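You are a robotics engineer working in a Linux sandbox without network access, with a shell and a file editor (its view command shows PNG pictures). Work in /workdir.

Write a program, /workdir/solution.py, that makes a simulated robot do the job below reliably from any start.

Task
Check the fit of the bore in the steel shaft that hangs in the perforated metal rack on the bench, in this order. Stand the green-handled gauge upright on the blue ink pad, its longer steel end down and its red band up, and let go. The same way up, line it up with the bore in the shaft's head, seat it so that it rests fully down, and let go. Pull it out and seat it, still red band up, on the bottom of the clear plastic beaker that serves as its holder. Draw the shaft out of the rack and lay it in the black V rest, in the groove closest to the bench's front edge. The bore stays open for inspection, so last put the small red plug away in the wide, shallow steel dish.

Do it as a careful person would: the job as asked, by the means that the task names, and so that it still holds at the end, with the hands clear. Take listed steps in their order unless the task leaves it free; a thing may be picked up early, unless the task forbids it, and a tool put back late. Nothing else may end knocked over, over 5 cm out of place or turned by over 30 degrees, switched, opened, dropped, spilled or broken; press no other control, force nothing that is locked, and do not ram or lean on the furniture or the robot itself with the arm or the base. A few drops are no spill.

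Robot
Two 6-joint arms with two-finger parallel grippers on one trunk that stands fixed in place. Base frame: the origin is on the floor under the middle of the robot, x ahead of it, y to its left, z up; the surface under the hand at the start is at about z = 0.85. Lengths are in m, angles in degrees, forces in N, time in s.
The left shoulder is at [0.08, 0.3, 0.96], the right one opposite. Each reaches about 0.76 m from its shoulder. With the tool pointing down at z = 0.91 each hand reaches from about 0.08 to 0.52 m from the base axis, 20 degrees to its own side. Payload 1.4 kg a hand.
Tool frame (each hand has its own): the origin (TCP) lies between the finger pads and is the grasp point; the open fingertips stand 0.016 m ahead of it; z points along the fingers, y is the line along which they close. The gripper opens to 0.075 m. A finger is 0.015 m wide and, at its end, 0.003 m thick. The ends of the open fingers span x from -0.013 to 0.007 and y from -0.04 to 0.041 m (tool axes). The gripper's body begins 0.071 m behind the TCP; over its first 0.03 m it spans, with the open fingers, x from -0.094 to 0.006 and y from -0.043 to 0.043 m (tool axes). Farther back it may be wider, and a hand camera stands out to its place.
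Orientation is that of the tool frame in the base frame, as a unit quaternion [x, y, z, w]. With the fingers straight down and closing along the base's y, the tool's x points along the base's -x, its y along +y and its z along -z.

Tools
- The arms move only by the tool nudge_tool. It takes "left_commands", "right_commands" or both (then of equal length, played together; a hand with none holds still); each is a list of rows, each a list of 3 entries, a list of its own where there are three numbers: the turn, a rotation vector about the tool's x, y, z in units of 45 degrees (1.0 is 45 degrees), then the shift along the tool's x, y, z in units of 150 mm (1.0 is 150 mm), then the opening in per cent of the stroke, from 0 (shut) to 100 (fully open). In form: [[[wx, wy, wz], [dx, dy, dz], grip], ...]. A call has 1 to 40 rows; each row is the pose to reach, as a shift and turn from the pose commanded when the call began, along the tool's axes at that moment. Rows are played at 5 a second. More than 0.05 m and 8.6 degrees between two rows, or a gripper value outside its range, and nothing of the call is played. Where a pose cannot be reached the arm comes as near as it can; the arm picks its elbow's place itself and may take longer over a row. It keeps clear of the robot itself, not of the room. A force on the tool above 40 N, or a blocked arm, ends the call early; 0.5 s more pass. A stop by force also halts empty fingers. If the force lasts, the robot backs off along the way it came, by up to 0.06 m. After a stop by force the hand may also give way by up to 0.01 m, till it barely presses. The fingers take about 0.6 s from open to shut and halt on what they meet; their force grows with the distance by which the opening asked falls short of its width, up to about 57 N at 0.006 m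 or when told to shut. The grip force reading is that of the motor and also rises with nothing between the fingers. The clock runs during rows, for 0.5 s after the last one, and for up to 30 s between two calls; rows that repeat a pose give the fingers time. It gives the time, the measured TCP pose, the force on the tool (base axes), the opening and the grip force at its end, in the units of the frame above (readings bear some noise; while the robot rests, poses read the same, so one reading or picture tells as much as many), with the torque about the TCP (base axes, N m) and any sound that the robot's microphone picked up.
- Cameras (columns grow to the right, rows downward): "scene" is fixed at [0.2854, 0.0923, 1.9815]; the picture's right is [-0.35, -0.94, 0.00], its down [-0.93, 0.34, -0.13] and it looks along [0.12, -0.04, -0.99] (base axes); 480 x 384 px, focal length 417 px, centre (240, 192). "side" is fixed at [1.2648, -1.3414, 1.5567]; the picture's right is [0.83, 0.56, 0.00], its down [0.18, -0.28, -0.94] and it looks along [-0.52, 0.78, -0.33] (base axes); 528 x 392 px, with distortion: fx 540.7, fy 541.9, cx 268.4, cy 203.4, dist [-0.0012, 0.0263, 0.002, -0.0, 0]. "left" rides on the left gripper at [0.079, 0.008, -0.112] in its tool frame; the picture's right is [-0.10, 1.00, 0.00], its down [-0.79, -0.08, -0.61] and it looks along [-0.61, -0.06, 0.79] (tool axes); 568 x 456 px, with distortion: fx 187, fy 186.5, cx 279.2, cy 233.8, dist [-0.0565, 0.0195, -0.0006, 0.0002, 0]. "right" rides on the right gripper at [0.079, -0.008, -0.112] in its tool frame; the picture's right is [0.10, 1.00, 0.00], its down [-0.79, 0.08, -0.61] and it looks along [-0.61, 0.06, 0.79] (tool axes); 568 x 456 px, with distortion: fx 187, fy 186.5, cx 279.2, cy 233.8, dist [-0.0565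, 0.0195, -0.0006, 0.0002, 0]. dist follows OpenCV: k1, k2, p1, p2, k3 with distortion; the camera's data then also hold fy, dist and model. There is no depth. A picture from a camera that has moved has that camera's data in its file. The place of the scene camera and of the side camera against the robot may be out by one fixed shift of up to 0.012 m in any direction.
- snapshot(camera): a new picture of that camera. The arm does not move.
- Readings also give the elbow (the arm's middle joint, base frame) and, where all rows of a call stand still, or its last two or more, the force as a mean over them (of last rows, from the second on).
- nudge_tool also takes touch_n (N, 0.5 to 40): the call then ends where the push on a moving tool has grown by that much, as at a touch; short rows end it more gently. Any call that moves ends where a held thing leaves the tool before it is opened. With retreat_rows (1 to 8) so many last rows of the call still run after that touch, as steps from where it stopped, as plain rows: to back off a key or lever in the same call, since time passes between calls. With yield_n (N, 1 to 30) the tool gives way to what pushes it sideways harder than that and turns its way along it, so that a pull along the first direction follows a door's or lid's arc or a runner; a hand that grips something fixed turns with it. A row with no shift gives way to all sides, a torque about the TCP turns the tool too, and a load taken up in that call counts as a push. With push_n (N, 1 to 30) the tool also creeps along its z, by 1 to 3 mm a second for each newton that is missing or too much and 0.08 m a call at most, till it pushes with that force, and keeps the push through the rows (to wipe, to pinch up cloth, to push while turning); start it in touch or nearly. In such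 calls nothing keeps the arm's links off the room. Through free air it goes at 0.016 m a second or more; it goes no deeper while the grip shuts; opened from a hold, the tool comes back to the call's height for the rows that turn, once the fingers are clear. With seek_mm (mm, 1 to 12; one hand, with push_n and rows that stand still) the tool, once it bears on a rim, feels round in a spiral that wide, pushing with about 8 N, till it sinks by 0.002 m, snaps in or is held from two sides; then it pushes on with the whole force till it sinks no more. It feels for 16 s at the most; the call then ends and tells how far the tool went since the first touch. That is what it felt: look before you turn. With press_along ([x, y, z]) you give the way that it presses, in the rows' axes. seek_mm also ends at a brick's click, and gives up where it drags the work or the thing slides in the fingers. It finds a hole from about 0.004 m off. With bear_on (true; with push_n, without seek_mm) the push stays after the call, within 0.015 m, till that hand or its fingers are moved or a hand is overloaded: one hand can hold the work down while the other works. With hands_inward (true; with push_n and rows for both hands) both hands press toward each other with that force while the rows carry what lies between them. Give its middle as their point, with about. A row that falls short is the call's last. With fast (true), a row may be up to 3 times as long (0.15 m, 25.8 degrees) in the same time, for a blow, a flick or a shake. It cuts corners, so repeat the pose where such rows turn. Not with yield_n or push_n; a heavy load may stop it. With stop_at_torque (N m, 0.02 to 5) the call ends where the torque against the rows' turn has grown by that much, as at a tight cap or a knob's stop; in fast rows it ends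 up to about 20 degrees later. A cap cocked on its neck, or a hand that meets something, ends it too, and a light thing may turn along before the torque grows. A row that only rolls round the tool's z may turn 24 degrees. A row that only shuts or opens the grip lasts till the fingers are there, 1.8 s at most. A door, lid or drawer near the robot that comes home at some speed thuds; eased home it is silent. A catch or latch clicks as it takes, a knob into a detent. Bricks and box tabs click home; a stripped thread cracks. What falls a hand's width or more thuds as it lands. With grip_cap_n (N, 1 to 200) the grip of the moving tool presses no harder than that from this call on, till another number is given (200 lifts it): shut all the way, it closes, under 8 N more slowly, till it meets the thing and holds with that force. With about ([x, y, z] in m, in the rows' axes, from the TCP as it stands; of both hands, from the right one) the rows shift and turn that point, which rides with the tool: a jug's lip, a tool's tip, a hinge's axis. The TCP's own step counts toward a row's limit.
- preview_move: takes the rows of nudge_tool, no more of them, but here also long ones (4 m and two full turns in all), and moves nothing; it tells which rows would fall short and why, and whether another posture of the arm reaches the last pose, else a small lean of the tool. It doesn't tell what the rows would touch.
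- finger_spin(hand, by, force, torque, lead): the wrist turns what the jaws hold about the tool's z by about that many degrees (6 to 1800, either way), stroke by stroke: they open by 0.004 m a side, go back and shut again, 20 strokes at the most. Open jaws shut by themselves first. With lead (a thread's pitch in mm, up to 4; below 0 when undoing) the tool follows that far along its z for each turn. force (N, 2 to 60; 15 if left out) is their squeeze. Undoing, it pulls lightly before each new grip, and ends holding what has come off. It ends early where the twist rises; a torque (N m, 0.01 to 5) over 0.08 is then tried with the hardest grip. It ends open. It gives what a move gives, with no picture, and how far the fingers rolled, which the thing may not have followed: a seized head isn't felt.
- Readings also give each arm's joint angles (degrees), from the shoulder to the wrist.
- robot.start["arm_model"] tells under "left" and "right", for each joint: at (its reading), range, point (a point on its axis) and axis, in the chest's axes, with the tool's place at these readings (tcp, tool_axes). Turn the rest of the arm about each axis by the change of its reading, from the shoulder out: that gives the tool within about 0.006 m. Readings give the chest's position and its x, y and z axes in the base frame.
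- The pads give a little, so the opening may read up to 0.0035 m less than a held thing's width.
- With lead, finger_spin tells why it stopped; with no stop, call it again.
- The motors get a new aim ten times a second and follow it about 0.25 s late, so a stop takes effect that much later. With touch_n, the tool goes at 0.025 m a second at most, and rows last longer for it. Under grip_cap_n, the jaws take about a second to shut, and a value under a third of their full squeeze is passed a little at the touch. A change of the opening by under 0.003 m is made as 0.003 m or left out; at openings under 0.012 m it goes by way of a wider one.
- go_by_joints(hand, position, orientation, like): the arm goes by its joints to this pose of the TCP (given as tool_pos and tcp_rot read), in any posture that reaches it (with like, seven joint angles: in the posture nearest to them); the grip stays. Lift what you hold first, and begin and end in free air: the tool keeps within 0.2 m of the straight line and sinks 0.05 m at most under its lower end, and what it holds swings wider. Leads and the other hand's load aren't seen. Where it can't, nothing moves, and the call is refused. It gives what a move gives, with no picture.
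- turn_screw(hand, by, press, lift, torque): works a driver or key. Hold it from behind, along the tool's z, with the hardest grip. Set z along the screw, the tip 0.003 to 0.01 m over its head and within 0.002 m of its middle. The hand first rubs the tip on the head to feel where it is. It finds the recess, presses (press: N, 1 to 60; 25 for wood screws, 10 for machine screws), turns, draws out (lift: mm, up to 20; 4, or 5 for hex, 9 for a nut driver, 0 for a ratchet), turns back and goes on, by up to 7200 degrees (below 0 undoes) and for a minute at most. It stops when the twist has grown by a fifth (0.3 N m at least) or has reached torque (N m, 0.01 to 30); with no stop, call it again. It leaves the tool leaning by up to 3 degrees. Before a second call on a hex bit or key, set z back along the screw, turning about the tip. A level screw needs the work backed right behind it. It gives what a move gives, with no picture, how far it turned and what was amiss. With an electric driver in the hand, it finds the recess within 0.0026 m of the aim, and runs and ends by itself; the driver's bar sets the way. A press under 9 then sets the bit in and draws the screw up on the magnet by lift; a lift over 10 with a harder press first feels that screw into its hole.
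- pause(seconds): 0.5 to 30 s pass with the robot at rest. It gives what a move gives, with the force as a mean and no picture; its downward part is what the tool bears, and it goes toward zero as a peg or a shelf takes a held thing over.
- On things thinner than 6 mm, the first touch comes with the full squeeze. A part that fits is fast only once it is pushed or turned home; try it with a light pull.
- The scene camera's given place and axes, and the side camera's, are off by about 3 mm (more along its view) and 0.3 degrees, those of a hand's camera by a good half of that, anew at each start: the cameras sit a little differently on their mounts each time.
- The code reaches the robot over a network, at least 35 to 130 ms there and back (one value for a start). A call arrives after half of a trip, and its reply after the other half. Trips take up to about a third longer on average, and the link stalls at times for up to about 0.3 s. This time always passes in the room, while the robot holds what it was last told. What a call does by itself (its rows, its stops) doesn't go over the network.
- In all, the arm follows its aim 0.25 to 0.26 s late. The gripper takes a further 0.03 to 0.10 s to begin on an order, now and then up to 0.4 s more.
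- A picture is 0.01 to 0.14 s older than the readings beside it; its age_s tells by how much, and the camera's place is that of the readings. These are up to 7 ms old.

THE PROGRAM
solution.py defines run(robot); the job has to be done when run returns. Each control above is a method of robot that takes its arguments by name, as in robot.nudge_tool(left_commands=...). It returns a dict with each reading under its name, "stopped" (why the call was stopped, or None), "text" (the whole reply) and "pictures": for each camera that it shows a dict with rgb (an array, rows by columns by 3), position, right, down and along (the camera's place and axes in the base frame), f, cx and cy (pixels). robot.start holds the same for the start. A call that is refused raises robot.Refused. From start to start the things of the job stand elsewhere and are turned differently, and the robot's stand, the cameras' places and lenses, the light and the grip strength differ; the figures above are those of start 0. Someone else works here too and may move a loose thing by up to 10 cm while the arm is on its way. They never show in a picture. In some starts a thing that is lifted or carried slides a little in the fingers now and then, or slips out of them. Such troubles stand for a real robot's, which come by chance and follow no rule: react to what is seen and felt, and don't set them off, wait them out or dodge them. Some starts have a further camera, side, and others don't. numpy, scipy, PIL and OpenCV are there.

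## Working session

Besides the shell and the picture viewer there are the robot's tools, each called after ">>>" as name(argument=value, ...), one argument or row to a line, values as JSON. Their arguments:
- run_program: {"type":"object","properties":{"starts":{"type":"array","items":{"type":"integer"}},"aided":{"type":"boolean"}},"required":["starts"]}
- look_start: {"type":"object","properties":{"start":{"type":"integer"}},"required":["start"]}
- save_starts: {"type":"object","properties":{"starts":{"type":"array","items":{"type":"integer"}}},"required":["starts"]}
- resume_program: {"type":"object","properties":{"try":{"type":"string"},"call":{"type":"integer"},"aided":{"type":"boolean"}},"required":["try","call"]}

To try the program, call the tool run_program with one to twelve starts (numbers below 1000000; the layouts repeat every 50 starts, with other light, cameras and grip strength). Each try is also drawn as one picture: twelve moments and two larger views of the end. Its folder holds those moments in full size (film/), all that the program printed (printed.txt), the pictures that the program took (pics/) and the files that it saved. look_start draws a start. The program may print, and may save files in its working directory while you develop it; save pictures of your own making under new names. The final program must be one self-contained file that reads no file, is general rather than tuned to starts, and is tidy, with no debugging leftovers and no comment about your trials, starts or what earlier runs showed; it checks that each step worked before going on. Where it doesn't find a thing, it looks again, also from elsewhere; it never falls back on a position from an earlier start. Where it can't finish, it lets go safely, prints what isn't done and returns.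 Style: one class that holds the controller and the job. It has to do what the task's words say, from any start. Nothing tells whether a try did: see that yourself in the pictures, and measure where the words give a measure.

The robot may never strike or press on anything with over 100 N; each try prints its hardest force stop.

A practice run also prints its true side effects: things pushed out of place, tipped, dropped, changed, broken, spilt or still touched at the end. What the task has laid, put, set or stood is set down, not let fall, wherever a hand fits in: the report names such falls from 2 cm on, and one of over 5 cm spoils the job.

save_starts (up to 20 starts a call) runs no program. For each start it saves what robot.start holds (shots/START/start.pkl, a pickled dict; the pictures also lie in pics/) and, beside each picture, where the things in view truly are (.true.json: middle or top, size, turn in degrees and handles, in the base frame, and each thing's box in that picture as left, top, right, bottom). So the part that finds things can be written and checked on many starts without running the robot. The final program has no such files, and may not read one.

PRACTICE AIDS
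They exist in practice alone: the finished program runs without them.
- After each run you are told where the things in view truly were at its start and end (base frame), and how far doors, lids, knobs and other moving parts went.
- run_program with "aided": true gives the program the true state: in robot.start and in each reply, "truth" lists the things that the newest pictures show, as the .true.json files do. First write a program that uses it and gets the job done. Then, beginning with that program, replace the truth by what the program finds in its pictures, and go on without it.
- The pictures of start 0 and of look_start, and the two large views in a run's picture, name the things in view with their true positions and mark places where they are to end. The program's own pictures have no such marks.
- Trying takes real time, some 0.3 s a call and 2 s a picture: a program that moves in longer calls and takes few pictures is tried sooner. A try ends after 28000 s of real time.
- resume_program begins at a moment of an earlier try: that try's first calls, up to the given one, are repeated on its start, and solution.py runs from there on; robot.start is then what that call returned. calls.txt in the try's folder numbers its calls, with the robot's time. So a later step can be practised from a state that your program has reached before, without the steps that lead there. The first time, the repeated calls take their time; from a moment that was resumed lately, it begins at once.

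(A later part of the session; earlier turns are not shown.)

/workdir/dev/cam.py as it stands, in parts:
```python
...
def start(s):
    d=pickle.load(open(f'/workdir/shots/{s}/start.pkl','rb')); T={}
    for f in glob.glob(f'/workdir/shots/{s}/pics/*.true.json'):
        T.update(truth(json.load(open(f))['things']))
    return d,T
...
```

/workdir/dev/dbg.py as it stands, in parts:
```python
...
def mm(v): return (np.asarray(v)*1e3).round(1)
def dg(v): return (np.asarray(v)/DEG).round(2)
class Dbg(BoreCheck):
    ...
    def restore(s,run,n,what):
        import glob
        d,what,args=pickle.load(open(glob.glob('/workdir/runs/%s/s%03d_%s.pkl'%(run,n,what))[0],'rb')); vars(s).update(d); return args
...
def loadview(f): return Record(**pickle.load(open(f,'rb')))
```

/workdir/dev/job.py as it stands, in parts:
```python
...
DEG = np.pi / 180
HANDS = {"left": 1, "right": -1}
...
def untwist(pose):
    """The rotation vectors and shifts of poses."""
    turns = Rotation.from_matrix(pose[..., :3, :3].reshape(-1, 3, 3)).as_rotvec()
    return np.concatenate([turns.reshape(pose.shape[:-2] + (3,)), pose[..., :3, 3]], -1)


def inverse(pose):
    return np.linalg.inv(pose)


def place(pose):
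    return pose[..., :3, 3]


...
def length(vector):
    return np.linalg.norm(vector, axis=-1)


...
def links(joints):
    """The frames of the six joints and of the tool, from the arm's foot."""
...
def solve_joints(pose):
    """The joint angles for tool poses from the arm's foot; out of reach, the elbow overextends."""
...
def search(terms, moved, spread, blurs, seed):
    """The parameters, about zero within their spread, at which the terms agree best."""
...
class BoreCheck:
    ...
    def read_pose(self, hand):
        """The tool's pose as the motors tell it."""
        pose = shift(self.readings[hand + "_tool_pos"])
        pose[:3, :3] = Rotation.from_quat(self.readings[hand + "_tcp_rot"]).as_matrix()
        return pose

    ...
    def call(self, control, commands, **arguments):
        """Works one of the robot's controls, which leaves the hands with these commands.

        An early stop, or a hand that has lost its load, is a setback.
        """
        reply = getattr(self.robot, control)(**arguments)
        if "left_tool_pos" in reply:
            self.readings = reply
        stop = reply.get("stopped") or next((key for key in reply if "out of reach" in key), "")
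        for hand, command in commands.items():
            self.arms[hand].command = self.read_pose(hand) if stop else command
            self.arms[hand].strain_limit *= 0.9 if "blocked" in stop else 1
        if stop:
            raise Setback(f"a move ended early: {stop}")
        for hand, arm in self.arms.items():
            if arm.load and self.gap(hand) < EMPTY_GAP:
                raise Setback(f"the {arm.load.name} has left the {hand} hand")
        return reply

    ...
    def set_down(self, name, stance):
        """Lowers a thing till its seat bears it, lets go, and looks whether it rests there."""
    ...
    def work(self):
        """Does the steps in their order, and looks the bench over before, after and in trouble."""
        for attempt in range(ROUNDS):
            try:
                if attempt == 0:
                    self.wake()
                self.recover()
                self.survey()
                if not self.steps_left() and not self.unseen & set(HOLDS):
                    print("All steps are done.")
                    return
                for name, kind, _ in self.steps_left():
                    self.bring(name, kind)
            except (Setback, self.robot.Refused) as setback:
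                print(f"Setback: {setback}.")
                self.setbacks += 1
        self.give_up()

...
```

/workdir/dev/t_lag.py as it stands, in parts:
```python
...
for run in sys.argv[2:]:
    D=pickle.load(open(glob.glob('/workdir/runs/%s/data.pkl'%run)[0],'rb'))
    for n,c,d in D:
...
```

>>> run_program(
  starts=[27,28,29,30,31,32,33,34,35,36,37,39],
  aided=true,
)

```text
start 27: the program ran to its end; ended at 452 s after 270 calls; force stops 0; side effects: none; picture: runs/040_start27/film.png
truly, at the start (base frame, m): green plug gauge middle [0.447, -0.02, 0.863], turned -90.0 degrees; ink pad top [0.498, -0.372, 0.864], turned -163.0 degrees; shaft bore at A4 top [0.65, 0.032, 0.999], turned -90.0 degrees; beaker top [0.391, -0.149, 0.854], turned 108.0 degrees; steel shaft middle [0.65, 0.032, 0.948], turned -16.0 degrees; black V rest front groove top [0.61, -0.3, 0.868], turned -90.0 degrees; red bore plug middle [0.455, 0.038, 0.867], turned -66.0 degrees; steel parts dish middle [0.455, 0.291, 0.871], turned -49.0 degrees; ink pad middle [0.509, -0.407, 0.858], turned -163.0 degrees; plastic beaker middle [0.391, -0.149, 0.893], turned 108.0 degrees; right bench drawer middle [0.483, -0.429, 0.74], slid to 0.0 (shut 0.0, open 0.34); left bench drawer middle [0.483, 0.47, 0.74], slid to 0.0 (shut 0.0, open 0.34); leak tester start button middle [0.61, 0.528, 0.886], slid to -0.0 (shut 0.0, open 0.004); leak tester power switch middle [0.607, 0.577, 0.879], turned to 0.0 degrees (shut 0.0, open 90.0); route card middle [0.66, -0.65, 0.85], turned -86.0 degrees
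truly, at the end (base frame, m): green plug gauge middle [0.386, -0.152, 0.922], turned 81.0 degrees; ink pad top [0.498, -0.372, 0.864], turned -163.0 degrees; shaft bore at A4 top [0.61, -0.347, 0.888], turned -180.0 degrees; beaker top [0.391, -0.149, 0.854], turned 108.0 degrees; steel shaft middle [0.61, -0.296, 0.888], turned -180.0 degrees; black V rest front groove top [0.61, -0.3, 0.868], turned -90.0 degrees; red bore plug middle [0.454, 0.291, 0.881], turned -33.0 degrees; steel parts dish middle [0.455, 0.291, 0.871], turned -49.0 degrees; ink pad middle [0.509, -0.407, 0.858], turned -163.0 degrees
truly, parts that move: right bench drawer slides from 0 (shut) to 340 (open) mm: 0 at the start, 0 to 0 on the way, 0 at the end; left bench drawer slides from 0 (shut) to 340 (open) mm: 0 at the start, 0 to 0 on the way, 0 at the end; leak tester start button slides from 0 (shut) to 4 (open) mm: -0 at the start, -0 to -0 on the way, -0 at the end; leak tester power switch turns from 0 (shut) to 90 (open) degrees: 0 at the start, 0 to 0 on the way, 0 at the end; clamp wedge bolt slides from 0 (shut) to 72 (open) mm: 0 at the start, 0 to 0 on the way, 0 at the end; red sealing clamp turns from 0 (shut) to 100 (open) degrees: 100 at the start, 100 to 100 on the way, 100 at the end

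start 28: the program ran to its end; ended at 775 s after 456 calls; force stops 0; side effects: none; picture: runs/040_start28/film.png
truly, at the start (base frame, m): green plug gauge middle [0.447, 0.03, 0.863], turned -90.0 degrees; ink pad top [0.378, -0.26, 0.864], turned 11.0 degrees; shaft bore at A4 top [0.65, 0.082, 0.999], turned -90.0 degrees; beaker top [0.53, -0.251, 0.854], turned -144.0 degrees; steel shaft middle [0.65, 0.082, 0.948], turned -16.0 degrees; black V rest front groove top [0.61, -0.25, 0.868], turned -90.0 degrees; red bore plug middle [0.56, 0.088, 0.867], turned 85.0 degrees; steel parts dish middle [0.443, 0.4, 0.871], turned 152.0 degrees; ink pad middle [0.371, -0.224, 0.858], turned 11.0 degrees; plastic beaker middle [0.53, -0.251, 0.893], turned -144.0 degrees; right bench drawer middle [0.483, -0.379, 0.74], slid to 0.0 (shut 0.0, open 0.34); left bench drawer middle [0.483, 0.52, 0.74], slid to 0.0 (shut 0.0, open 0.34); route card middle [0.66, -0.6, 0.85], turned -86.0 degrees; leak tester start button middle [0.61, 0.578, 0.886], slid to -0.0 (shut 0.0, open 0.004); leak tester power switch middle [0.607, 0.627, 0.879], turned to 0.0 degrees (shut 0.0, open 90.0)
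truly, at the end (base frame, m): green plug gauge middle [0.497, -0.234, 0.922], turned 65.0 degrees; ink pad top [0.378, -0.26, 0.864], turned 11.0 degrees; shaft bore at A4 top [0.61, -0.297, 0.888], turned 0.0 degrees; beaker top [0.504, -0.236, 0.854], turned -144.0 degrees; steel shaft middle [0.61, -0.246, 0.888], turned 180.0 degrees; black V rest front groove top [0.61, -0.25, 0.868], turned -90.0 degrees; red bore plug middle [0.44, 0.401, 0.881], turned 128.0 degrees; steel parts dish middle [0.443, 0.4, 0.871], turned 152.0 degrees; leak tester start button middle [0.61, 0.578, 0.886], slid to -0.0 (shut 0.0, open 0.004); leak tester power switch middle [0.607, 0.627, 0.879], turned to 0.0 degrees (shut 0.0, open 90.0); ink pad middle [0.371, -0.224, 0.858], turned 11.0 degrees
truly, parts that move: right bench drawer slides from 0 (shut) to 340 (open) mm: 0 at the start, 0 to 0 on the way, 0 at the end; left bench drawer slides from 0 (shut) to 340 (open) mm: 0 at the start, 0 to 0 on the way, 0 at the end; leak tester start button slides from 0 (shut) to 4 (open) mm: -0 at the start, -0 to -0 on the way, -0 at the end; leak tester power switch turns from 0 (shut) to 90 (open) degrees: 0 at the start, 0 to 0 on the way, 0 at the end; clamp wedge bolt slides from 0 (shut) to 72 (open) mm: 0 at the start, 0 to 0 on the way, 0 at the end; red sealing clamp turns from 0 (shut) to 100 (open) degrees: 100 at the start, 100 to 100 on the way, 100 at the end

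start 29: the program ran to its end; ended at 542 s after 312 calls; force stops 0; side effects: none; picture: runs/040_start29/film.png
truly, at the start (base frame, m): green plug gauge middle [0.447, -0.07, 0.863], turned -90.0 degrees; ink pad top [0.388, -0.471, 0.864], turned -47.0 degrees; shaft bore at A4 top [0.65, -0.018, 0.999], turned -90.0 degrees; beaker top [0.472, -0.232, 0.854], turned 118.0 degrees; steel shaft middle [0.65, -0.018, 0.948], turned -16.0 degrees; black V rest front groove top [0.61, -0.35, 0.868], turned -90.0 degrees; red bore plug middle [0.385, 0.033, 0.867], turned -131.0 degrees; steel parts dish middle [0.407, 0.289, 0.871], turned 170.0 degrees; plastic beaker middle [0.472, -0.232, 0.893], turned 118.0 degrees; ink pad middle [0.414, -0.446, 0.858], turned -47.0 degrees; left bench drawer middle [0.483, 0.42, 0.74], slid to 0.0 (shut 0.0, open 0.34); leak tester start button middle [0.61, 0.478, 0.886], slid to -0.0 (shut 0.0, open 0.004); right bench drawer middle [0.483, -0.479, 0.74], slid to 0.0 (shut 0.0, open 0.34); leak tester power switch middle [0.607, 0.527, 0.879], turned to 0.0 degrees (shut 0.0, open 90.0)
truly, at the end (base frame, m): green plug gauge middle [0.472, -0.237, 0.922], turned 27.0 degrees; ink pad top [0.388, -0.471, 0.864], turned -47.0 degrees; shaft bore at A4 top [0.61, -0.397, 0.888], turned 180.0 degrees; beaker top [0.472, -0.232, 0.854], turned 118.0 degrees; steel shaft middle [0.609, -0.346, 0.888], turned -179.0 degrees; black V rest front groove top [0.61, -0.35, 0.868], turned -90.0 degrees; red bore plug middle [0.399, 0.288, 0.881], turned -97.0 degrees; steel parts dish middle [0.407, 0.289, 0.871], turned 170.0 degrees; ink pad middle [0.414, -0.446, 0.858], turned -47.0 degrees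; leak tester power switch middle [0.607, 0.527, 0.879], turned to 0.0 degrees (shut 0.0, open 90.0); leak tester start button middle [0.61, 0.478, 0.886], slid to -0.0 (shut 0.0, open 0.004)
truly, parts that move: left bench drawer slides from 0 (shut) to 340 (open) mm: 0 at the start, 0 to 0 on the way, 0 at the end; leak tester start button slides from 0 (shut) to 4 (open) mm: -0 at the start, -0 to -0 on the way, -0 at the end; right bench drawer slides from 0 (shut) to 340 (open) mm: 0 at the start, 0 to 0 on the way, 0 at the end; leak tester power switch turns from 0 (shut) to 90 (open) degrees: 0 at the start, 0 to 0 on the way, 0 at the end; clamp wedge bolt slides from 0 (shut) to 72 (open) mm: 0 at the start, 0 to 0 on the way, 0 at the end; red sealing clamp turns from 0 (shut) to 100 (open) degrees: 100 at the start, 100 to 100 on the way, 100 at the end

start 30: the program ran to its end; ended at 508 s after 306 calls; force stops 0; side effects: none; picture: runs/040_start30/film.png
truly, at the start (base frame, m): green plug gauge middle [0.447, 0.03, 0.863], turned -90.0 degrees; ink pad top [0.456, -0.286, 0.864], turned 40.0 degrees; shaft bore at A4 top [0.65, 0.082, 0.999], turned -90.0 degrees; beaker top [0.406, -0.106, 0.854], turned 130.0 degrees; steel shaft middle [0.65, 0.082, 0.948], turned -16.0 degrees; black V rest front groove top [0.61, -0.25, 0.868], turned -90.0 degrees; red bore plug middle [0.396, 0.09, 0.867], turned 156.0 degrees; steel parts dish middle [0.498, 0.247, 0.871], turned -180.0 degrees; ink pad middle [0.433, -0.258, 0.858], turned 40.0 degrees; right bench drawer middle [0.483, -0.379, 0.74], slid to 0.0 (shut 0.0, open 0.34); plastic beaker middle [0.406, -0.106, 0.893], turned 130.0 degrees; left bench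 drawer middle [0.483, 0.52, 0.74], slid to 0.0 (shut 0.0, open 0.34); route card middle [0.66, -0.6, 0.85], turned -86.0 degrees; leak tester start button middle [0.61, 0.578, 0.886], slid to -0.0 (shut 0.0, open 0.004); leak tester power switch middle [0.607, 0.627, 0.879], turned to 0.0 degrees (shut 0.0, open 90.0)
truly, at the end (base frame, m): green plug gauge middle [0.41, -0.108, 0.922], turned 171.0 degrees; ink pad top [0.456, -0.286, 0.864], turned 40.0 degrees; shaft bore at A4 top [0.61, -0.296, 0.888], turned -180.0 degrees; beaker top [0.406, -0.106, 0.854], turned 130.0 degrees; steel shaft middle [0.609, -0.245, 0.888], turned -179.0 degrees; black V rest front groove top [0.61, -0.25, 0.868], turned -90.0 degrees; red bore plug middle [0.499, 0.246, 0.881], turned -168.0 degrees; steel parts dish middle [0.498, 0.247, 0.871], turned -180.0 degrees; leak tester start button middle [0.61, 0.578, 0.886], slid to -0.0 (shut 0.0, open 0.004); leak tester power switch middle [0.607, 0.627, 0.879], turned to 0.0 degrees (shut 0.0, open 90.0); ink pad middle [0.433, -0.258, 0.858], turned 40.0 degrees
truly, parts that move: right bench drawer slides from 0 (shut) to 340 (open) mm: 0 at the start, 0 to 0 on the way, 0 at the end; left bench drawer slides from 0 (shut) to 340 (open) mm: 0 at the start, 0 to 0 on the way, 0 at the end; leak tester start button slides from 0 (shut) to 4 (open) mm: -0 at the start, -0 to -0 on the way, -0 at the end; leak tester power switch turns from 0 (shut) to 90 (open) degrees: 0 at the start, 0 to 0 on the way, 0 at the end; clamp wedge bolt slides from 0 (shut) to 72 (open) mm: 0 at the start, 0 to 0 on the way, 0 at the end

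start 31: the program ran to its end; ended at 496 s after 304 calls; force stops 0; side effects: none; picture: runs/040_start31/film.png
truly, at the start (base frame, m): green plug gauge middle [0.497, 0.03, 0.863], turned -90.0 degrees; ink pad top [0.495, -0.281, 0.864], turned -3.0 degrees; shaft bore at A4 top [0.7, 0.082, 0.999], turned -90.0 degrees; beaker top [0.552, -0.058, 0.854], turned -169.0 degrees; steel shaft middle [0.7, 0.082, 0.948], turned -16.0 degrees; black V rest front groove top [0.66, -0.25, 0.868], turned -90.0 degrees; red bore plug middle [0.45, 0.116, 0.867], turned -66.0 degrees; steel parts dish middle [0.461, 0.361, 0.871], turned -25.0 degrees; ink pad middle [0.497, -0.245, 0.858], turned -3.0 degrees; right bench drawer middle [0.533, -0.379, 0.74], slid to 0.0 (shut 0.0, open 0.34); plastic beaker middle [0.552, -0.058, 0.893], turned -169.0 degrees; left bench drawer middle [0.533, 0.52, 0.74], slid to 0.0 (shut 0.0, open 0.34); route card middle [0.71, -0.6, 0.85], turned -86.0 degrees
truly, at the end (base frame, m): green plug gauge middle [0.55, -0.058, 0.922], turned -120.0 degrees; ink pad top [0.495, -0.281, 0.864], turned -3.0 degrees; shaft bore at A4 top [0.66, -0.296, 0.888], turned 180.0 degrees; beaker top [0.552, -0.058, 0.854], turned -169.0 degrees; steel shaft middle [0.659, -0.245, 0.888], turned -179.0 degrees; black V rest front groove top [0.66, -0.25, 0.868], turned -90.0 degrees; red bore plug middle [0.457, 0.359, 0.881], turned -33.0 degrees; steel parts dish middle [0.461, 0.361, 0.871], turned -25.0 degrees
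truly, parts that move: right bench drawer slides from 0 (shut) to 340 (open) mm: 0 at the start, 0 to 0 on the way, 0 at the end; left bench drawer slides from 0 (shut) to 340 (open) mm: 0 at the start, 0 to 0 on the way, 0 at the end; clamp wedge bolt slides from 0 (shut) to 72 (open) mm: 0 at the start, 0 to 0 on the way, 0 at the end; leak tester start button slides from 0 (shut) to 4 (open) mm: -0 at the start, -0 to -0 on the way, -0 at the end; leak tester power switch turns from 0 (shut) to 90 (open) degrees: 0 at the start, 0 to 0 on the way, 0 at the end

start 32: the program ran to its end; ended at 694 s after 393 calls; force stops 0; side effects: none; picture: runs/040_start32/film.png
truly, at the start (base frame, m): green plug gauge middle [0.447, -0.02, 0.863], turned -90.0 degrees; ink pad top [0.502, -0.381, 0.864], turned 139.0 degrees; shaft bore at A4 top [0.65, 0.032, 0.999], turned -90.0 degrees; beaker top [0.358, -0.142, 0.854], turned -114.0 degrees; steel shaft middle [0.65, 0.032, 0.948], turned -16.0 degrees; black V rest front groove top [0.61, -0.3, 0.868], turned -90.0 degrees; red bore plug middle [0.474, 0.036, 0.867], turned -124.0 degrees; steel parts dish middle [0.46, 0.194, 0.871], turned -14.0 degrees; ink pad middle [0.478, -0.408, 0.858], turned 139.0 degrees; plastic beaker middle [0.358, -0.142, 0.893], turned -114.0 degrees; right bench drawer middle [0.483, -0.429, 0.74], slid to 0.0 (shut 0.0, open 0.34); left bench drawer middle [0.483, 0.47, 0.74], slid to 0.0 (shut 0.0, open 0.34); leak tester start button middle [0.61, 0.528, 0.886], slid to -0.0 (shut 0.0, open 0.004); leak tester power switch middle [0.607, 0.577, 0.879], turned to 0.0 degrees (shut 0.0, open 90.0); route card middle [0.66, -0.65, 0.85], turned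 -86.0 degrees
truly, at the end (base frame, m): green plug gauge middle [0.356, -0.147, 0.922], turned 98.0 degrees; ink pad top [0.502, -0.381, 0.864], turned 139.0 degrees; shaft bore at A4 top [0.61, -0.346, 0.888], turned 180.0 degrees; beaker top [0.358, -0.142, 0.854], turned -114.0 degrees; steel shaft middle [0.61, -0.295, 0.888], turned 180.0 degrees; black V rest front groove top [0.61, -0.3, 0.868], turned -90.0 degrees; red bore plug middle [0.407, 0.12, 0.881], turned -119.0 degrees; steel parts dish middle [0.406, 0.121, 0.871], turned -14.0 degrees; ink pad middle [0.478, -0.408, 0.858], turned 139.0 degrees; leak tester power switch middle [0.607, 0.577, 0.879], turned to 0.0 degrees (shut 0.0, open 90.0)
truly, parts that move: right bench drawer slides from 0 (shut) to 340 (open) mm: 0 at the start, 0 to 0 on the way, 0 at the end; left bench drawer slides from 0 (shut) to 340 (open) mm: 0 at the start, 0 to 0 on the way, 0 at the end; leak tester start button slides from 0 (shut) to 4 (open) mm: -0 at the start, -0 to -0 on the way, -0 at the end; leak tester power switch turns from 0 (shut) to 90 (open) degrees: 0 at the start, 0 to 0 on the way, 0 at the end; clamp wedge bolt slides from 0 (shut) to 72 (open) mm: 0 at the start, 0 to 0 on the way, 0 at the end; red sealing clamp turns from 0 (shut) to 100 (open) degrees: 100 at the start, 100 to 100 on the way, 100 at the end

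start 33: the program ran to its end; ended at 494 s after 297 calls; force stops 0; side effects: none; picture: runs/040_start33/film.png
truly, at the start (base frame, m): green plug gauge middle [0.447, 0.03, 0.863], turned -90.0 degrees; ink pad top [0.408, -0.255, 0.864], turned -89.0 degrees; shaft bore at A4 top [0.65, 0.082, 0.999], turned -90.0 degrees; beaker top [0.366, -0.08, 0.854], turned 162.0 degrees; steel shaft middle [0.65, 0.082, 0.948], turned -16.0 degrees; black V rest front groove top [0.61, -0.25, 0.868], turned -90.0 degrees; red bore plug middle [0.548, 0.089, 0.867], turned 40.0 degrees; steel parts dish middle [0.494, 0.364, 0.871], turned -68.0 degrees; ink pad middle [0.444, -0.254, 0.858], turned -89.0 degrees; right bench drawer middle [0.483, -0.379, 0.74], slid to 0.0 (shut 0.0, open 0.34); plastic beaker middle [0.366, -0.08, 0.893], turned 162.0 degrees; left bench drawer middle [0.483, 0.52, 0.74], slid to 0.0 (shut 0.0, open 0.34); route card middle [0.66, -0.6, 0.85], turned -86.0 degrees; leak tester start button middle [0.61, 0.578, 0.886], slid to -0.0 (shut 0.0, open 0.004); leak tester power switch middle [0.607, 0.627, 0.879], turned to 0.0 degrees (shut 0.0, open 90.0)
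truly, at the end (base frame, m): green plug gauge middle [0.365, -0.077, 0.922], turned -172.0 degrees; ink pad top [0.408, -0.255, 0.864], turned -89.0 degrees; shaft bore at A4 top [0.61, -0.297, 0.888], turned 165.0 degrees; beaker top [0.366, -0.08, 0.854], turned 162.0 degrees; steel shaft middle [0.611, -0.246, 0.888], turned 179.0 degrees; black V rest front groove top [0.61, -0.25, 0.868], turned -90.0 degrees; red bore plug middle [0.494, 0.364, 0.881], turned 76.0 degrees; steel parts dish middle [0.494, 0.364, 0.871], turned -68.0 degrees; leak tester start button middle [0.61, 0.578, 0.886], slid to -0.0 (shut 0.0, open 0.004); leak tester power switch middle [0.607, 0.627, 0.879], turned to 0.0 degrees (shut 0.0, open 90.0); ink pad middle [0.444, -0.254, 0.858], turned -89.0 degrees
truly, parts that move: right bench drawer slides from 0 (shut) to 340 (open) mm: 0 at the start, 0 to 0 on the way, 0 at the end; left bench drawer slides from 0 (shut) to 340 (open) mm: 0 at the start, 0 to 0 on the way, 0 at the end; leak tester start button slides from 0 (shut) to 4 (open) mm: -0 at the start, -0 to -0 on the way, -0 at the end; leak tester power switch turns from 0 (shut) to 90 (open) degrees: 0 at the start, 0 to 0 on the way, 0 at the end; clamp wedge bolt slides from 0 (shut) to 72 (open) mm: 0 at the start, 0 to 0 on the way, 0 at the end; red sealing clamp turns from 0 (shut) to 100 (open) degrees: 100 at the start, 100 to 100 on the way, 100 at the end

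start 34: the program ran to its end; ended at 572 s after 333 calls; force stops 0; side effects: none; picture: runs/040_start34/film.png
truly, at the start (base frame, m): green plug gauge middle [0.497, 0.03, 0.863], turned -90.0 degrees; ink pad top [0.421, -0.269, 0.864], turned -23.0 degrees; shaft bore at A4 top [0.7, 0.082, 0.999], turned -90.0 degrees; beaker top [0.596, -0.11, 0.854], turned 106.0 degrees; steel shaft middle [0.7, 0.082, 0.948], turned -16.0 degrees; black V rest front groove top [0.66, -0.25, 0.868], turned -90.0 degrees; red bore plug middle [0.451, 0.128, 0.867], turned -97.0 degrees; steel parts dish middle [0.457, 0.278, 0.871], turned -74.0 degrees; ink pad middle [0.435, -0.236, 0.858], turned -23.0 degrees; right bench drawer middle [0.533, -0.379, 0.74], slid to 0.0 (shut 0.0, open 0.34); plastic beaker middle [0.596, -0.11, 0.893], turned 106.0 degrees; left bench drawer middle [0.533, 0.52, 0.74], slid to 0.0 (shut 0.0, open 0.34); route card middle [0.71, -0.6, 0.85], turned -86.0 degrees; leak tester start button middle [0.66, 0.578, 0.886], slid to -0.0 (shut 0.0, open 0.004)
truly, at the end (base frame, m): green plug gauge middle [0.597, -0.106, 0.922], turned -149.0 degrees; ink pad top [0.421, -0.269, 0.864], turned -23.0 degrees; shaft bore at A4 top [0.66, -0.298, 0.888], turned -180.0 degrees; beaker top [0.596, -0.11, 0.854], turned 106.0 degrees; steel shaft middle [0.66, -0.247, 0.888], turned -180.0 degrees; black V rest front groove top [0.66, -0.25, 0.868], turned -90.0 degrees; red bore plug middle [0.508, 0.234, 0.881], turned -83.0 degrees; steel parts dish middle [0.504, 0.232, 0.871], turned -79.0 degrees; ink pad middle [0.435, -0.236, 0.858], turned -23.0 degrees
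truly, parts that move: right bench drawer slides from 0 (shut) to 340 (open) mm: 0 at the start, 0 to 0 on the way, 0 at the end; left bench drawer slides from 0 (shut) to 340 (open) mm: 0 at the start, 0 to 0 on the way, 0 at the end; leak tester start button slides from 0 (shut) to 4 (open) mm: -0 at the start, -0 to -0 on the way, -0 at the end; leak tester power switch turns from 0 (shut) to 90 (open) degrees: 0 at the start, 0 to 0 on the way, 0 at the end; clamp wedge bolt slides from 0 (shut) to 72 (open) mm: 0 at the start, 0 to 0 on the way, 0 at the end

start 35: the program ran to its end; ended at 609 s after 361 calls; force stops 0; side effects: none; picture: runs/040_start35/film.png
truly, at the start (base frame, m): green plug gauge middle [0.397, -0.02, 0.863], turned -90.0 degrees; ink pad top [0.425, -0.379, 0.864], turned -5.0 degrees; shaft bore at A4 top [0.6, 0.032, 0.999], turned -90.0 degrees; beaker top [0.43, -0.159, 0.854], turned 41.0 degrees; steel shaft middle [0.6, 0.032, 0.948], turned -16.0 degrees; black V rest front groove top [0.56, -0.3, 0.868], turned -90.0 degrees; red bore plug middle [0.376, 0.035, 0.867], turned -42.0 degrees; steel parts dish middle [0.442, 0.294, 0.871], turned 64.0 degrees; ink pad middle [0.428, -0.343, 0.858], turned -5.0 degrees; plastic beaker middle [0.43, -0.159, 0.893], turned 41.0 degrees; right bench drawer middle [0.433, -0.429, 0.74], slid to 0.0 (shut 0.0, open 0.34); left bench drawer middle [0.433, 0.47, 0.74], slid to 0.0 (shut 0.0, open 0.34); leak tester start button middle [0.56, 0.528, 0.886], slid to -0.0 (shut 0.0, open 0.004); leak tester power switch middle [0.557, 0.577, 0.879], turned to 0.0 degrees (shut 0.0, open 90.0); route card middle [0.61, -0.65, 0.85], turned -86.0 degrees
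truly, at the end (base frame, m): green plug gauge middle [0.427, -0.162, 0.922], turned 150.0 degrees; ink pad top [0.425, -0.379, 0.864], turned -5.0 degrees; shaft bore at A4 top [0.56, -0.347, 0.888], turned 19.0 degrees; beaker top [0.43, -0.159, 0.854], turned 41.0 degrees; steel shaft middle [0.561, -0.296, 0.888], turned 179.0 degrees; black V rest front groove top [0.56, -0.3, 0.868], turned -90.0 degrees; red bore plug middle [0.441, 0.297, 0.881], turned 0.0 degrees; steel parts dish middle [0.442, 0.294, 0.871], turned 64.0 degrees; ink pad middle [0.428, -0.343, 0.858], turned -5.0 degrees; leak tester power switch middle [0.557, 0.577, 0.879], turned to 0.0 degrees (shut 0.0, open 90.0); laser marker door middle [0.64, 0.759, 1.061], turned to 0.0 degrees (shut 0.0, open 115.0); route card middle [0.61, -0.65, 0.85], turned -86.0 degrees; right bench drawer middle [0.433, -0.429, 0.74], slid to 0.0 (shut 0.0, open 0.34)
truly, parts that move: right bench drawer slides from 0 (shut) to 340 (open) mm: 0 at the start, 0 to 0 on the way, 0 at the end; left bench drawer slides from 0 (shut) to 340 (open) mm: 0 at the start, 0 to 0 on the way, 0 at the end; leak tester start button slides from 0 (shut) to 4 (open) mm: -0 at the start, -0 to -0 on the way, -0 at the end; leak tester power switch turns from 0 (shut) to 90 (open) degrees: 0 at the start, 0 to 0 on the way, 0 at the end; clamp wedge bolt slides from 0 (shut) to 72 (open) mm: 0 at the start, 0 to 0 on the way, 0 at the end; laser marker door turns from 0 (shut) to 115 (open) degrees: 0 at the start, 0 to 0 on the way, 0 at the end; red sealing clamp turns from 0 (shut) to 100 (open) degrees: 100 at the start, 100 to 100 on the way, 100 at the end

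start 36: the program ran to its end; ended at 567 s after 310 calls; force stops 0; side effects: none; picture: runs/040_start36/film.png
truly, at the start (base frame, m): green plug gauge middle [0.447, -0.07, 0.863], turned -90.0 degrees; ink pad top [0.491, -0.403, 0.864], turned 26.0 degrees; shaft bore at A4 top [0.65, -0.018, 0.999], turned -90.0 degrees; beaker top [0.476, -0.188, 0.854], turned -15.0 degrees; steel shaft middle [0.65, -0.018, 0.948], turned -16.0 degrees; black V rest front groove top [0.61, -0.35, 0.868], turned -90.0 degrees; red bore plug middle [0.549, 0.006, 0.867], turned -126.0 degrees; steel parts dish middle [0.397, 0.052, 0.871], turned -89.0 degrees; ink pad middle [0.475, -0.37, 0.858], turned 26.0 degrees; plastic beaker middle [0.476, -0.188, 0.893], turned -15.0 degrees; left bench drawer middle [0.483, 0.42, 0.74], slid to 0.0 (shut 0.0, open 0.34); right bench drawer middle [0.483, -0.479, 0.74], slid to 0.0 (shut 0.0, open 0.34); leak tester start button middle [0.61, 0.478, 0.886], slid to -0.0 (shut 0.0, open 0.004); leak tester power switch middle [0.607, 0.527, 0.879], turned to 0.0 degrees (shut 0.0, open 90.0)
truly, at the end (base frame, m): green plug gauge middle [0.469, -0.192, 0.922], turned -137.0 degrees; ink pad top [0.491, -0.403, 0.864], turned 26.0 degrees; shaft bore at A4 top [0.61, -0.398, 0.888], turned -180.0 degrees; beaker top [0.476, -0.188, 0.854], turned -15.0 degrees; steel shaft middle [0.61, -0.347, 0.888], turned -180.0 degrees; black V rest front groove top [0.61, -0.35, 0.868], turned -90.0 degrees; red bore plug middle [0.398, 0.048, 0.881], turned -147.0 degrees; steel parts dish middle [0.397, 0.052, 0.871], turned -89.0 degrees; ink pad middle [0.475, -0.37, 0.858], turned 26.0 degrees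; leak tester power switch middle [0.607, 0.527, 0.879], turned to 0.0 degrees (shut 0.0, open 90.0); leak tester start button middle [0.61, 0.478, 0.886], slid to -0.0 (shut 0.0, open 0.004); laser marker door middle [0.69, 0.709, 1.061], turned to 0.0 degrees (shut 0.0, open 115.0)
truly, parts that move: left bench drawer slides from 0 (shut) to 340 (open) mm: 0 at the start, 0 to 0 on the way, 0 at the end; right bench drawer slides from 0 (shut) to 340 (open) mm: 0 at the start, 0 to 0 on the way, 0 at the end; leak tester start button slides from 0 (shut) to 4 (open) mm: -0 at the start, -0 to -0 on the way, -0 at the end; leak tester power switch turns from 0 (shut) to 90 (open) degrees: 0 at the start, 0 to 0 on the way, 0 at the end; laser marker door turns from 0 (shut) to 115 (open) degrees: 0 at the start, 0 to 0 on the way, 0 at the end; clamp wedge bolt slides from 0 (shut) to 72 (open) mm: 0 at the start, 0 to 0 on the way, 0 at the end; red sealing clamp turns from 0 (shut) to 100 (open) degrees: 100 at the start, 100 to 100 on the way, 100 at the end

start 37: the program ran to its end; ended at 488 s after 288 calls; force stops 0; side effects: none; picture: runs/040_start37/film.png
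truly, at the start (base frame, m): green plug gauge middle [0.497, 0.03, 0.863], turned -90.0 degrees; ink pad top [0.467, -0.374, 0.864], turned 53.0 degrees; shaft bore at A4 top [0.7, 0.082, 0.999], turned -90.0 degrees; beaker top [0.444, -0.077, 0.854], turned 63.0 degrees; steel shaft middle [0.7, 0.082, 0.948], turned -16.0 degrees; black V rest front groove top [0.66, -0.25, 0.868], turned -90.0 degrees; red bore plug middle [0.555, 0.098, 0.867], turned 166.0 degrees; steel parts dish middle [0.464, 0.386, 0.871], turned 130.0 degrees; ink pad middle [0.438, -0.352, 0.858], turned 53.0 degrees; right bench drawer middle [0.533, -0.379, 0.74], slid to 0.0 (shut 0.0, open 0.34); plastic beaker middle [0.444, -0.077, 0.893], turned 63.0 degrees; left bench drawer middle [0.533, 0.52, 0.74], slid to 0.0 (shut 0.0, open 0.34); route card middle [0.71, -0.6, 0.85], turned -86.0 degrees
truly, at the end (base frame, m): green plug gauge middle [0.442, -0.076, 0.922], turned -106.0 degrees; ink pad top [0.467, -0.374, 0.864], turned 53.0 degrees; shaft bore at A4 top [0.66, -0.295, 0.888], turned 180.0 degrees; beaker top [0.444, -0.077, 0.854], turned 63.0 degrees; steel shaft middle [0.66, -0.244, 0.888], turned 180.0 degrees; black V rest front groove top [0.66, -0.25, 0.868], turned -90.0 degrees; red bore plug middle [0.462, 0.385, 0.881], turned -162.0 degrees; steel parts dish middle [0.464, 0.386, 0.871], turned 130.0 degrees; ink pad middle [0.438, -0.352, 0.858], turned 53.0 degrees
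truly, parts that move: right bench drawer slides from 0 (shut) to 340 (open) mm: 0 at the start, 0 to 0 on the way, 0 at the end; left bench drawer slides from 0 (shut) to 340 (open) mm: 0 at the start, 0 to 0 on the way, 0 at the end; leak tester start button slides from 0 (shut) to 4 (open) mm: -0 at the start, -0 to -0 on the way, -0 at the end; leak tester power switch turns from 0 (shut) to 90 (open) degrees: 0 at the start, 0 to 0 on the way, 0 at the end; clamp wedge bolt slides from 0 (shut) to 72 (open) mm: 0 at the start, 0 to 0 on the way, 0 at the end

start 39: the program ran to its end; ended at 574 s after 344 calls; force stops 0; side effects: none; picture: runs/040_start39/film.png
truly, at the start (base frame, m): green plug gauge middle [0.447, 0.08, 0.863], turned -90.0 degrees; ink pad top [0.448, -0.309, 0.864], turned 4.0 degrees; shaft bore at A4 top [0.65, 0.132, 0.999], turned -90.0 degrees; beaker top [0.429, -0.113, 0.854], turned -77.0 degrees; steel shaft middle [0.65, 0.132, 0.948], turned -16.0 degrees; black V rest front groove top [0.61, -0.2, 0.868], turned -90.0 degrees; red bore plug middle [0.559, 0.137, 0.867], turned -117.0 degrees; steel parts dish middle [0.438, 0.344, 0.871], turned 139.0 degrees; ink pad middle [0.446, -0.273, 0.858], turned 4.0 degrees; right bench drawer middle [0.483, -0.329, 0.74], slid to 0.0 (shut 0.0, open 0.34); plastic beaker middle [0.429, -0.113, 0.893], turned -77.0 degrees; left bench drawer middle [0.483, 0.57, 0.74], slid to 0.0 (shut 0.0, open 0.34); route card middle [0.66, -0.55, 0.85], turned -86.0 degrees; leak tester start button middle [0.61, 0.628, 0.886], slid to -0.0 (shut 0.0, open 0.004); leak tester power switch middle [0.607, 0.677, 0.879], turned to 0.0 degrees (shut 0.0, open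 90.0)
truly, at the end (base frame, m): green plug gauge middle [0.43, -0.116, 0.922], turned 81.0 degrees; ink pad top [0.448, -0.309, 0.864], turned 4.0 degrees; shaft bore at A4 top [0.61, -0.245, 0.888], turned 121.0 degrees; beaker top [0.429, -0.113, 0.854], turned -77.0 degrees; steel shaft middle [0.611, -0.194, 0.888], turned 179.0 degrees; black V rest front groove top [0.61, -0.2, 0.868], turned -90.0 degrees; red bore plug middle [0.436, 0.345, 0.881], turned -86.0 degrees; steel parts dish middle [0.438, 0.344, 0.871], turned 139.0 degrees; ink pad middle [0.446, -0.273, 0.858], turned 4.0 degrees; leak tester power switch middle [0.607, 0.677, 0.879], turned to 0.0 degrees (shut 0.0, open 90.0)
truly, parts that move: right bench drawer slides from 0 (shut) to 340 (open) mm: 0 at the start, 0 to 0 on the way, 0 at the end; left bench drawer slides from 0 (shut) to 340 (open) mm: 0 at the start, 0 to 0 on the way, 0 at the end; leak tester start button slides from 0 (shut) to 4 (open) mm: -0 at the start, -0 to -0 on the way, -0 at the end; leak tester power switch turns from 0 (shut) to 90 (open) degrees: 0 at the start, 0 to 0 on the way, 0 at the end; clamp wedge bolt slides from 0 (shut) to 72 (open) mm: 0 at the start, 0 to 0 on the way, 0 at the end; red sealing clamp turns from 0 (shut) to 100 (open) degrees: 100 at the start, 100 to 100 on the way, 100 at the end
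```

```bash
cd /workdir; PAT='^Setback\|^Not\|Error' W=110 dev/ls_ 040 | tr '\n' ' ' | sed 's/#### /\n/g; s/Setback: //g; s/a move ended early: //g; s/; the comm[^.]*//g'; echo; cat > dev/chk.py <<'EOF'
import sys,glob,re; sys.path.insert(0,'/workdir/dev')
from dbg import *
for run in sys.argv[1:]:
  for d in sorted(glob.glob('/workdir/runs/%s_*'%run)):
    L=open(d+'/log.txt',errors='ignore').read().split('\n'); out=[]
    for i,l in enumerate(L):
        if l.startswith('  > set_down gauge'):
            for m in L[i+1:]:
                if m.startswith('Setback') or m.startswith('  > '): out.append('x'); break
                k=re.search(r'look (\d+) scene',m)
                if k:
                    T=loadview(d+'/v%03d_scene.pkl'%int(k.group(1))).T; g=T['green plug gauge']
                    for n,key in (('pad','ink pad_top'),('bore','bore'),('beak','plastic beaker')):
                        if key in T and length((g['c']-T[key]['c'])[:2])<0.03: out.append('%s r%.0f z%.0f t%s'%(n,1e3*length((g['c']-T[key]['c'])[:2]),1e3*g['c'][2],g.get('tilt')))
                    break
    print(d[14:],' | '.join(out))
EOF
python dev/chk.py 037 040
```

```text
040_start27 #270 t451.8 
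040_start28 #456 t774.9 the gauge isn't where it was. stopped in row 5 (right hand): the arm was blocked.9 the gauge isn't where it was. 
040_start30 #306 t508.0 
040_start31 #304 t496.1 
040_start32 #393 t694.4 stopped in row 1 (right hand): the held thing left the tool. 
040_start33 #297 t493.6 
040_start34 #333 t571.7 the dish isn't where it should be. 
040_start35 #361 t608.8 stopped in row 2 (right hand): the arm was blocked.0 the gauge isn't where it was. 
040_start37 #288 t487.9 
040_start39 #344 t574.1 stopped (right hand): the held thing left the tool
037_start1 pad r1 z932 t0 | x | bore r0 z1067 t0 | beak r5 z922 t0
037_start10 pad r0 z932 t0 | bore r0 z1067 t0 | beak r7 z922 t0
037_start12 pad r4 z932 t0 | bore r0 z1067 t0 | beak r8 z922 t0
037_start15 pad r4 z932 t0 | bore r0 z1067 t0 | beak r3 z922 t0
037_start16 pad r7 z932 t0 | bore r0 z1067 t0 | beak r4 z922 t0
037_start18 pad r2 z932 t0 | bore r0 z1067 t0 | beak r7 z922 t0
037_start19 pad r5 z932 t0 | bore r0 z1067 t0 | beak r2 z922 t0
037_start22 pad r3 z932 t0 | bore r0 z1067 t0 | beak r2 z922 t0
037_start23 pad r9 z932 t0 | bore r0 z1067 t0 | beak r3 z922 t0
037_start24 pad r1 z932 t0 | bore r0 z1067 t0 | beak r8 z922 t0
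037_start25 pad r2 z932 t0 | bore r0 z1067 t0
037_start26 pad r5 z932 t0 | bore r0 z1067 t0 | beak r3 z922 t0
040_start27 pad r5 z932 t0 | bore r0 z1067 t0 | beak r6 z922 t0
040_start28 pad r2 z932 t0 | bore r0 z1067 t0 | beak r5 z922 t0 | beak r7 z922 t0
040_start29 pad r2 z932 t0 | bore r0 z1067 t0 | beak r5 z922 t0
040_start30 pad r2 z932 t0 | bore r0 z1067 t0 | beak r4 z922 t0
040_start31 pad r4 z932 t0 | bore r0 z1067 t0 | beak r2 z922 t0
040_start32 pad r1 z932 t0 | bore r0 z1067 t0 | beak r5 z922 t0
040_start33 pad r1 z932 t0 | bore r0 z1067 t0 | beak r3 z922 t0
040_start34 pad r2 z932 t0 | bore r0 z1067 t0 | beak r4 z922 t0
040_start35 pad r3 z932 t0 | x | bore r0 z1067 t0 | beak r4 z922 t0
040_start36 pad r1 z932 t0 | bore r0 z1067 t0 | beak r8 z922 t0
040_start37 pad r4 z932 t0 | bore r0 z1067 t0 | beak r2 z922 t0
040_start39 pad r4 z932 t0 | bore r0 z1067 t0 | beak r3 z922 t0
```

```bash
cd /workdir; for s in 28 35; do n=$(grep -an "!!.*blocked" runs/040_start$s/log.txt | head -1 | cut -d: -f1); head -$n runs/040_start$s/log.txt | grep -a "^PLAN" | tail -1; sed -n "$((n-5)),$((n))p" runs/040_start$s/log.txt | sed 's/  */ /g; s/\[ /[/g; s/ \]/]/g' | cut -c1-150; done; cd dev; cat > t_blk.py <<'EOF'
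from dbg import *
import glob,re
for d in sorted(glob.glob('/workdir/runs/04[0]_*')+glob.glob('/workdir/runs/037_*')):
    D=pickle.load(open(d+'/data.pkl','rb')); blk=[int(x) for x in re.findall(r'#(\d+) !!.*blocked',open(d+'/log.txt',errors='ignore').read())]
    rows=[]
    for n,ctl,x in D:
        for h,(qc,q,F,M,aim_,w,load,c) in x.items():
            if ctl=='nudge_tool':
                e=untwist(inverse(links(q)[-1])@links(qc)[-1]); rows.append((n,h,1e3*length(e[3:]),length(e[:3])/DEG,np.abs(qc-q).max()/DEG,load,dg(q).round()))
    for b in blk:
        for r in rows:
            if b-2<=r[0]<b and r[5]: print(d[-11:],b,r[0],r[1],'%.0fmm %.1fdeg dq %.1f'%r[2:5],r[5],r[6])
EOF
OMP_NUM_THREADS=1 python t_blk.py
```

```text
PLAN shaft rest c6.0 r:rest g 95 l  10 p 72 q5 -11 q6  86 0.6s
 #282 look 44 right
 #283 look 45 scene
 track rest [44, 45] True q 0.59 moved [0.3 2.5 -0.] [-0. -0.] err [-1.7 2.1 0.] tilt 0.0 true None
 track shaft [44, 45] True q 0.39 moved [-0.2 -1.2 -2.4] [0. -0.] err [0.5 -0.1 3.6] tilt 89.8 true 89
 no better 0.39
 #284 !! nudge_tool a move ended early: stopped in row 5 (right hand): the arm was blocked; the commanded pose is now the measured one
PLAN gauge bore c0.8 r:bore g 67 l  20 p 20 q5   2 q6   1 1.5s
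 no better 0.45
 #67 t176.0 r n2 at [605.3 38.4 1115.4] miss [1.4 1.2 -8.1] dq [-0.1 0.4 0.6 -0.4 -0.4 0.2] gap 17.9 w2.6 T[604 38 1117]/3
 #68 t177.1 r n2 at [603.3 37.1 1117.4] miss [-0.6 -0.1 -6.1] dq [0. 0.2 0.3 0.5 -0.1 -0.2] gap 17.9 w2.6 T[603 37 1118]/3
 > set_down gauge
 #69 t179.9 r n11 at [600.5 36.6 1111.4] miss [0.2 1.6 -2.4] dq [0.2 0.5 -0.8 0.9 0.3 -0.2] gap 17.9 w2.6 T[600 36 1112]/6
 #70 !! nudge_tool a move ended early: stopped in row 2 (right hand): the arm was blocked; the commanded pose is now the measured one
040_start35 70 68 right 51mm 7.3deg dq 3.3 gauge [33. 36. 50. 22.  3. -1.]
040_start35 70 69 right 44mm 7.1deg dq 4.8 gauge [34. 28. 69.  2.  3. -1.]
```

```bash
cd /workdir/dev; sed -n 69,72p ../runs/040_start35/calls.txt; cat > t_blk2.py <<'EOF'
from dbg import *
import glob
from cam import start
def replay(run,n,what,upto):
    D={m:x for m,ctl,x in pickle.load(open('/workdir/runs/%s/data.pkl'%run,'rb'))}
    class R: start=start(0)[0]
    class Stop(Exception): pass
    class P(BoreCheck):
        def put(s,m):
            s.readings=dict(s.readings)
            for h in HANDS:
                p=s.arms[h].foot@links(D[m][h][1])[-1]; s.readings[h+'_tool_pos']=place(p); s.readings[h+'_tcp_rot']=Rotation.from_matrix(p[:3,:3]).as_quat()
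        def nudge(s,plans):
            s.m+=1
            for h,poses in plans.items():
                if s.m>=upto-1:
                    t=s.read_pose(h); e=untwist(inverse(t)@np.concatenate([s.arms[h].command[None],poses])); Q=solve_joints(inverse(s.arms[h].foot)@poses)
                    print(s.m,h,'mm',mm(length(e[:,3:])).round(),'deg',dg(length(e[:,:3])).round(1)); print('  step mm',mm(length(np.diff(e[:,3:],axis=0))).round(),'dz',mm(place(poses)[:,2]-place(s.arms[h].command)[2]).round()); print('  q',dg(Q[[0,1,-1]]).round(1).tolist())
                s.arms[h].command=poses[-1]
            if s.m==upto: raise Stop
            s.put(s.m)
    J=P(R); args=Dbg.restore(J,run,n,what); J.m=n; J.put(n); return J,args,Stop
J,args,Stop=replay('040_start35',68,'set_down',70)
try: J.set_down(*args)
except Stop: pass
EOF
OMP_NUM_THREADS=1 python t_blk2.py; grep -a "#7[1-3] t" ../runs/040_start35/log.txt | cut -c1-150;  grep -a "#28[015-8] t" ../runs/040_start28/log.txt | cut -c1-170
```

```text
69 179.9 s nudge_tool
70 181.4 s nudge_tool
71 182.3 s go_by_joints
72 183.1 s go_by_joints
69 right mm [51. 48. 48. 46. 46. 44. 44. 42. 42. 41. 40. 40.] deg [ 7.3  7.6  8.   8.7  9.4 10.2 11.  11.8 12.7 13.6 14.2 14.4]
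  step mm [2. 1. 1. 1. 1. 1. 1. 1. 1. 1. 0.] dz [ -2.  -3.  -4.  -5.  -6.  -7.  -8. -10. -11. -11. -12.]
  q [[33.6, 33.0, 49.5, 16.7, 3.5, -1.4], [33.6, 32.4, 51.0, 15.4, 3.5, -1.4], [33.6, 25.8, 69.3, -2.7, 3.6, -1.6]]
70 right mm [44. 45. 45.] deg [7.  7.4 7.4]
  step mm [2. 0.] dz [1. 1.]
  q [[33.4, 25.5, 69.7, -3.2, 3.2, -1.3], [33.4, 25.5, 69.7, -3.2, 3.2, -1.3], [33.4, 25.5, 69.7, -3.2, 3.2, -1.3]]
   #71 t182.3 l n0 at [ 280.3  559.3 1148.7] miss [ 0.1 -0.1  0. ] dq [-0.  0. -0.  0. -0. -0.] gap 75.0 w0.0 
   #72 t183.1 r n0 at [ 597.7   33.4 1102.6] miss [-0.1 -0.2  1.3] dq [-0.1 -0.  -0.2  0.3 -0.2 -0. ] gap 17.9 w2.6 T[ 597   35 1104]/5
   #73 t184.3 r n3 at [ 597.4   33.9 1102.6] miss [-0.4  0.3  1.3] dq [ 0.  -0.  -0.3  0.3 -0.2 -0. ] gap 17.9 w2.6 T[ 597   35 1104]/5
   #280 t514.9 r n0 at [ 605.2 -246.8  960.8] miss [1.6 0.  0.4] dq [ 0.1 -0.4  0.8 -1.   0.3  0.2] gap 32.1 w9.0 T[ 606 -243  946]/89
   #281 t516.0 r n2 at [ 604.3 -247.2  959.1] miss [ 0.7 -0.5 -1.4] dq [-0.  -0.1  0.6 -0.6  0.2 -0.1] gap 32.1 w9.0 T[ 605 -243  945]/89
   #285 t519.9 l n0 at [ 279.7  559.8 1154.2] miss [ 0.2 -0.1  0. ] dq [-0.  0. -0. -0. -0. -0.] gap 74.9 w0.0 
   #286 t520.7 r n0 at [ 595.5 -249.5  915.7] miss [ 2.2 -0.5  3.3] dq [-0.1  0.  -0.7  0.  -0.  -0.1] gap 31.9 w9.0 T[ 597 -245  903]/91
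   #287 t521.9 r n3 at [ 595.7 -249.6  916.1] miss [ 2.4 -0.5  3.8] dq [-0.   0.  -0.7  0.   0.  -0.1] gap 31.9 w9.0 T[ 597 -245  903]/91
   #288 t522.7 r n0 at [ 598.4 -253.3  910.2] miss [ 134.   363.4 -185.4] dq [ 32.8  50.4 -69.1  88.2 -17.   84.8] gap 31.9 w9.0 T[ 600 -247  896]/90
```

```bash
cd /workdir; for f in runs/0[234]*/log.txt; do grep -a -B1 "!!.*blocked" $f | grep -av "^--" | paste - - | sed "s|^|${f:5:11} |" | sed 's/  */ /g; s/\[ /[/g; s/ \]/]/g; s/ dq \[[^]]*\]//; s/a move ended early: stopped//; s/: the arm was.*//; s/ at \[[^]]*\]//' | cut -c1-150; done | head -30
```

```text
033_start15 > set_down gauge	 #252 !! nudge_tool  in row 8 (left hand)
033_start15 #254 t687.9 r n0 miss [0.1 0.1 -0.] gap 67.9 w0.0 	 #255 !! nudge_tool  in row 3 (left hand)
033_start15 #257 t691.4 r n0 miss [0. 0. 0.] gap 67.9 w0.0 	 #258 !! nudge_tool  in row 3 (left hand)
033_start15 #260 t694.9 r n0 miss [0. 0. 0.] gap 67.9 w0.0 	 #261 !! nudge_tool  in row 3 (left hand)
035_start15 right [-0.56 0.14 -0.52 -3.01 -1. -0.38] [-12.4 -1.2 -2.4]	 #255 !! nudge_tool  in row 6 (left hand)
035_start15 lag 58 mm 7.3 deg; true 104 mm 13.9 deg BLOCKED	 #259 !! nudge_tool  in row 6 (left hand)
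035_start15 lag 56 mm 7.0 deg; true 100 mm 13.7 deg BLOCKED	 #267 !! nudge_tool  in row 6 (left hand)
035_start15 lag 21 mm 4.2 deg; true 53 mm 10.8 deg ok	 #313 !! nudge_tool  in row 6 (left hand)
035_start15 lag 42 mm 6.8 deg; true 84 mm 13.4 deg BLOCKED	 #326 !! nudge_tool  in row 6 (left hand)
035_start15 lag 26 mm 5.2 deg; true 76 mm 11.8 deg BLOCKED	 #335 !! nudge_tool  in row 6 (left hand)
039_start12 #80 look 17 scene	 #87 !! nudge_tool  in row 2 (right hand)
040_start28 no better 0.39	 #284 !! nudge_tool  in row 5 (right hand)
040_start35 #69 t179.9 r n11 miss [0.2 1.6 -2.4] gap 17.9 w2.6 T[600 36 1112]/6	 #70 !! nudge_tool  in row 2 (right hand)
```

```bash
cd /workdir/dev; cat > t_blk.py <<'EOF'
from dbg import *
import glob,re
rows=[]
for d in sorted(glob.glob('/workdir/runs/04[0]_*')+glob.glob('/workdir/runs/037_*')):
    D=pickle.load(open(d+'/data.pkl','rb'))
    for (n0,c0,x0),(n,ctl,x) in zip(D,D[1:]):
        for h in HANDS:
            if ctl=='nudge_tool' and n==n0+1:
                P=[place(links(a[h][k])[-1]) for a in(x0,x) for k in(0,1)]; cs,ach=P[2]-P[0],P[3]-P[1]
                if length(cs)>1e-4: rows.append((1e3*length(cs),1e3*length(ach),1e3*length(P[2]-P[3]),1e3*length(P[0]-P[1]),length(x[h][2]),x[h][5],(np.abs(x[h][0]-x[h][1])/DEG)[:3].max()))
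R=np.array(rows); print(len(R))
for lo,hi in((0.1,1),(1,3),(3,6),(6,15),(15,100)):
    m=(R[:,0]>lo)&(R[:,0]<=hi)&(R[:,2]>40); print(lo,hi,m.sum(),'still',(m&(R[:,1]<0.3)).sum(),'max strain',R[m,2].max(initial=0).round(),'still max',R[m&(R[:,1]<0.3),2].max(initial=0).round(),'F max',R[m,4].max(initial=0).round(1),'dq',R[m,6].max(initial=0).round(1))
EOF
OMP_NUM_THREADS=1 python t_blk.py; grep -a -i "block" ../runs/040_start35/printed.txt ../runs/040_start35/calls.txt | head -3
```

```text
2357
0.1 1 0 still 0 max strain 0.0 still max 0.0 F max 0.0 dq 0.0
1 3 14 still 0 max strain 52.0 still max 0.0 F max 16.4 dq 3.8
3 6 24 still 0 max strain 70.0 still max 0.0 F max 18.9 dq 4.3
6 15 55 still 0 max strain 91.0 still max 0.0 F max 16.1 dq 4.5
15 100 50 still 0 max strain 74.0 still max 0.0 F max 14.1 dq 3.4
```

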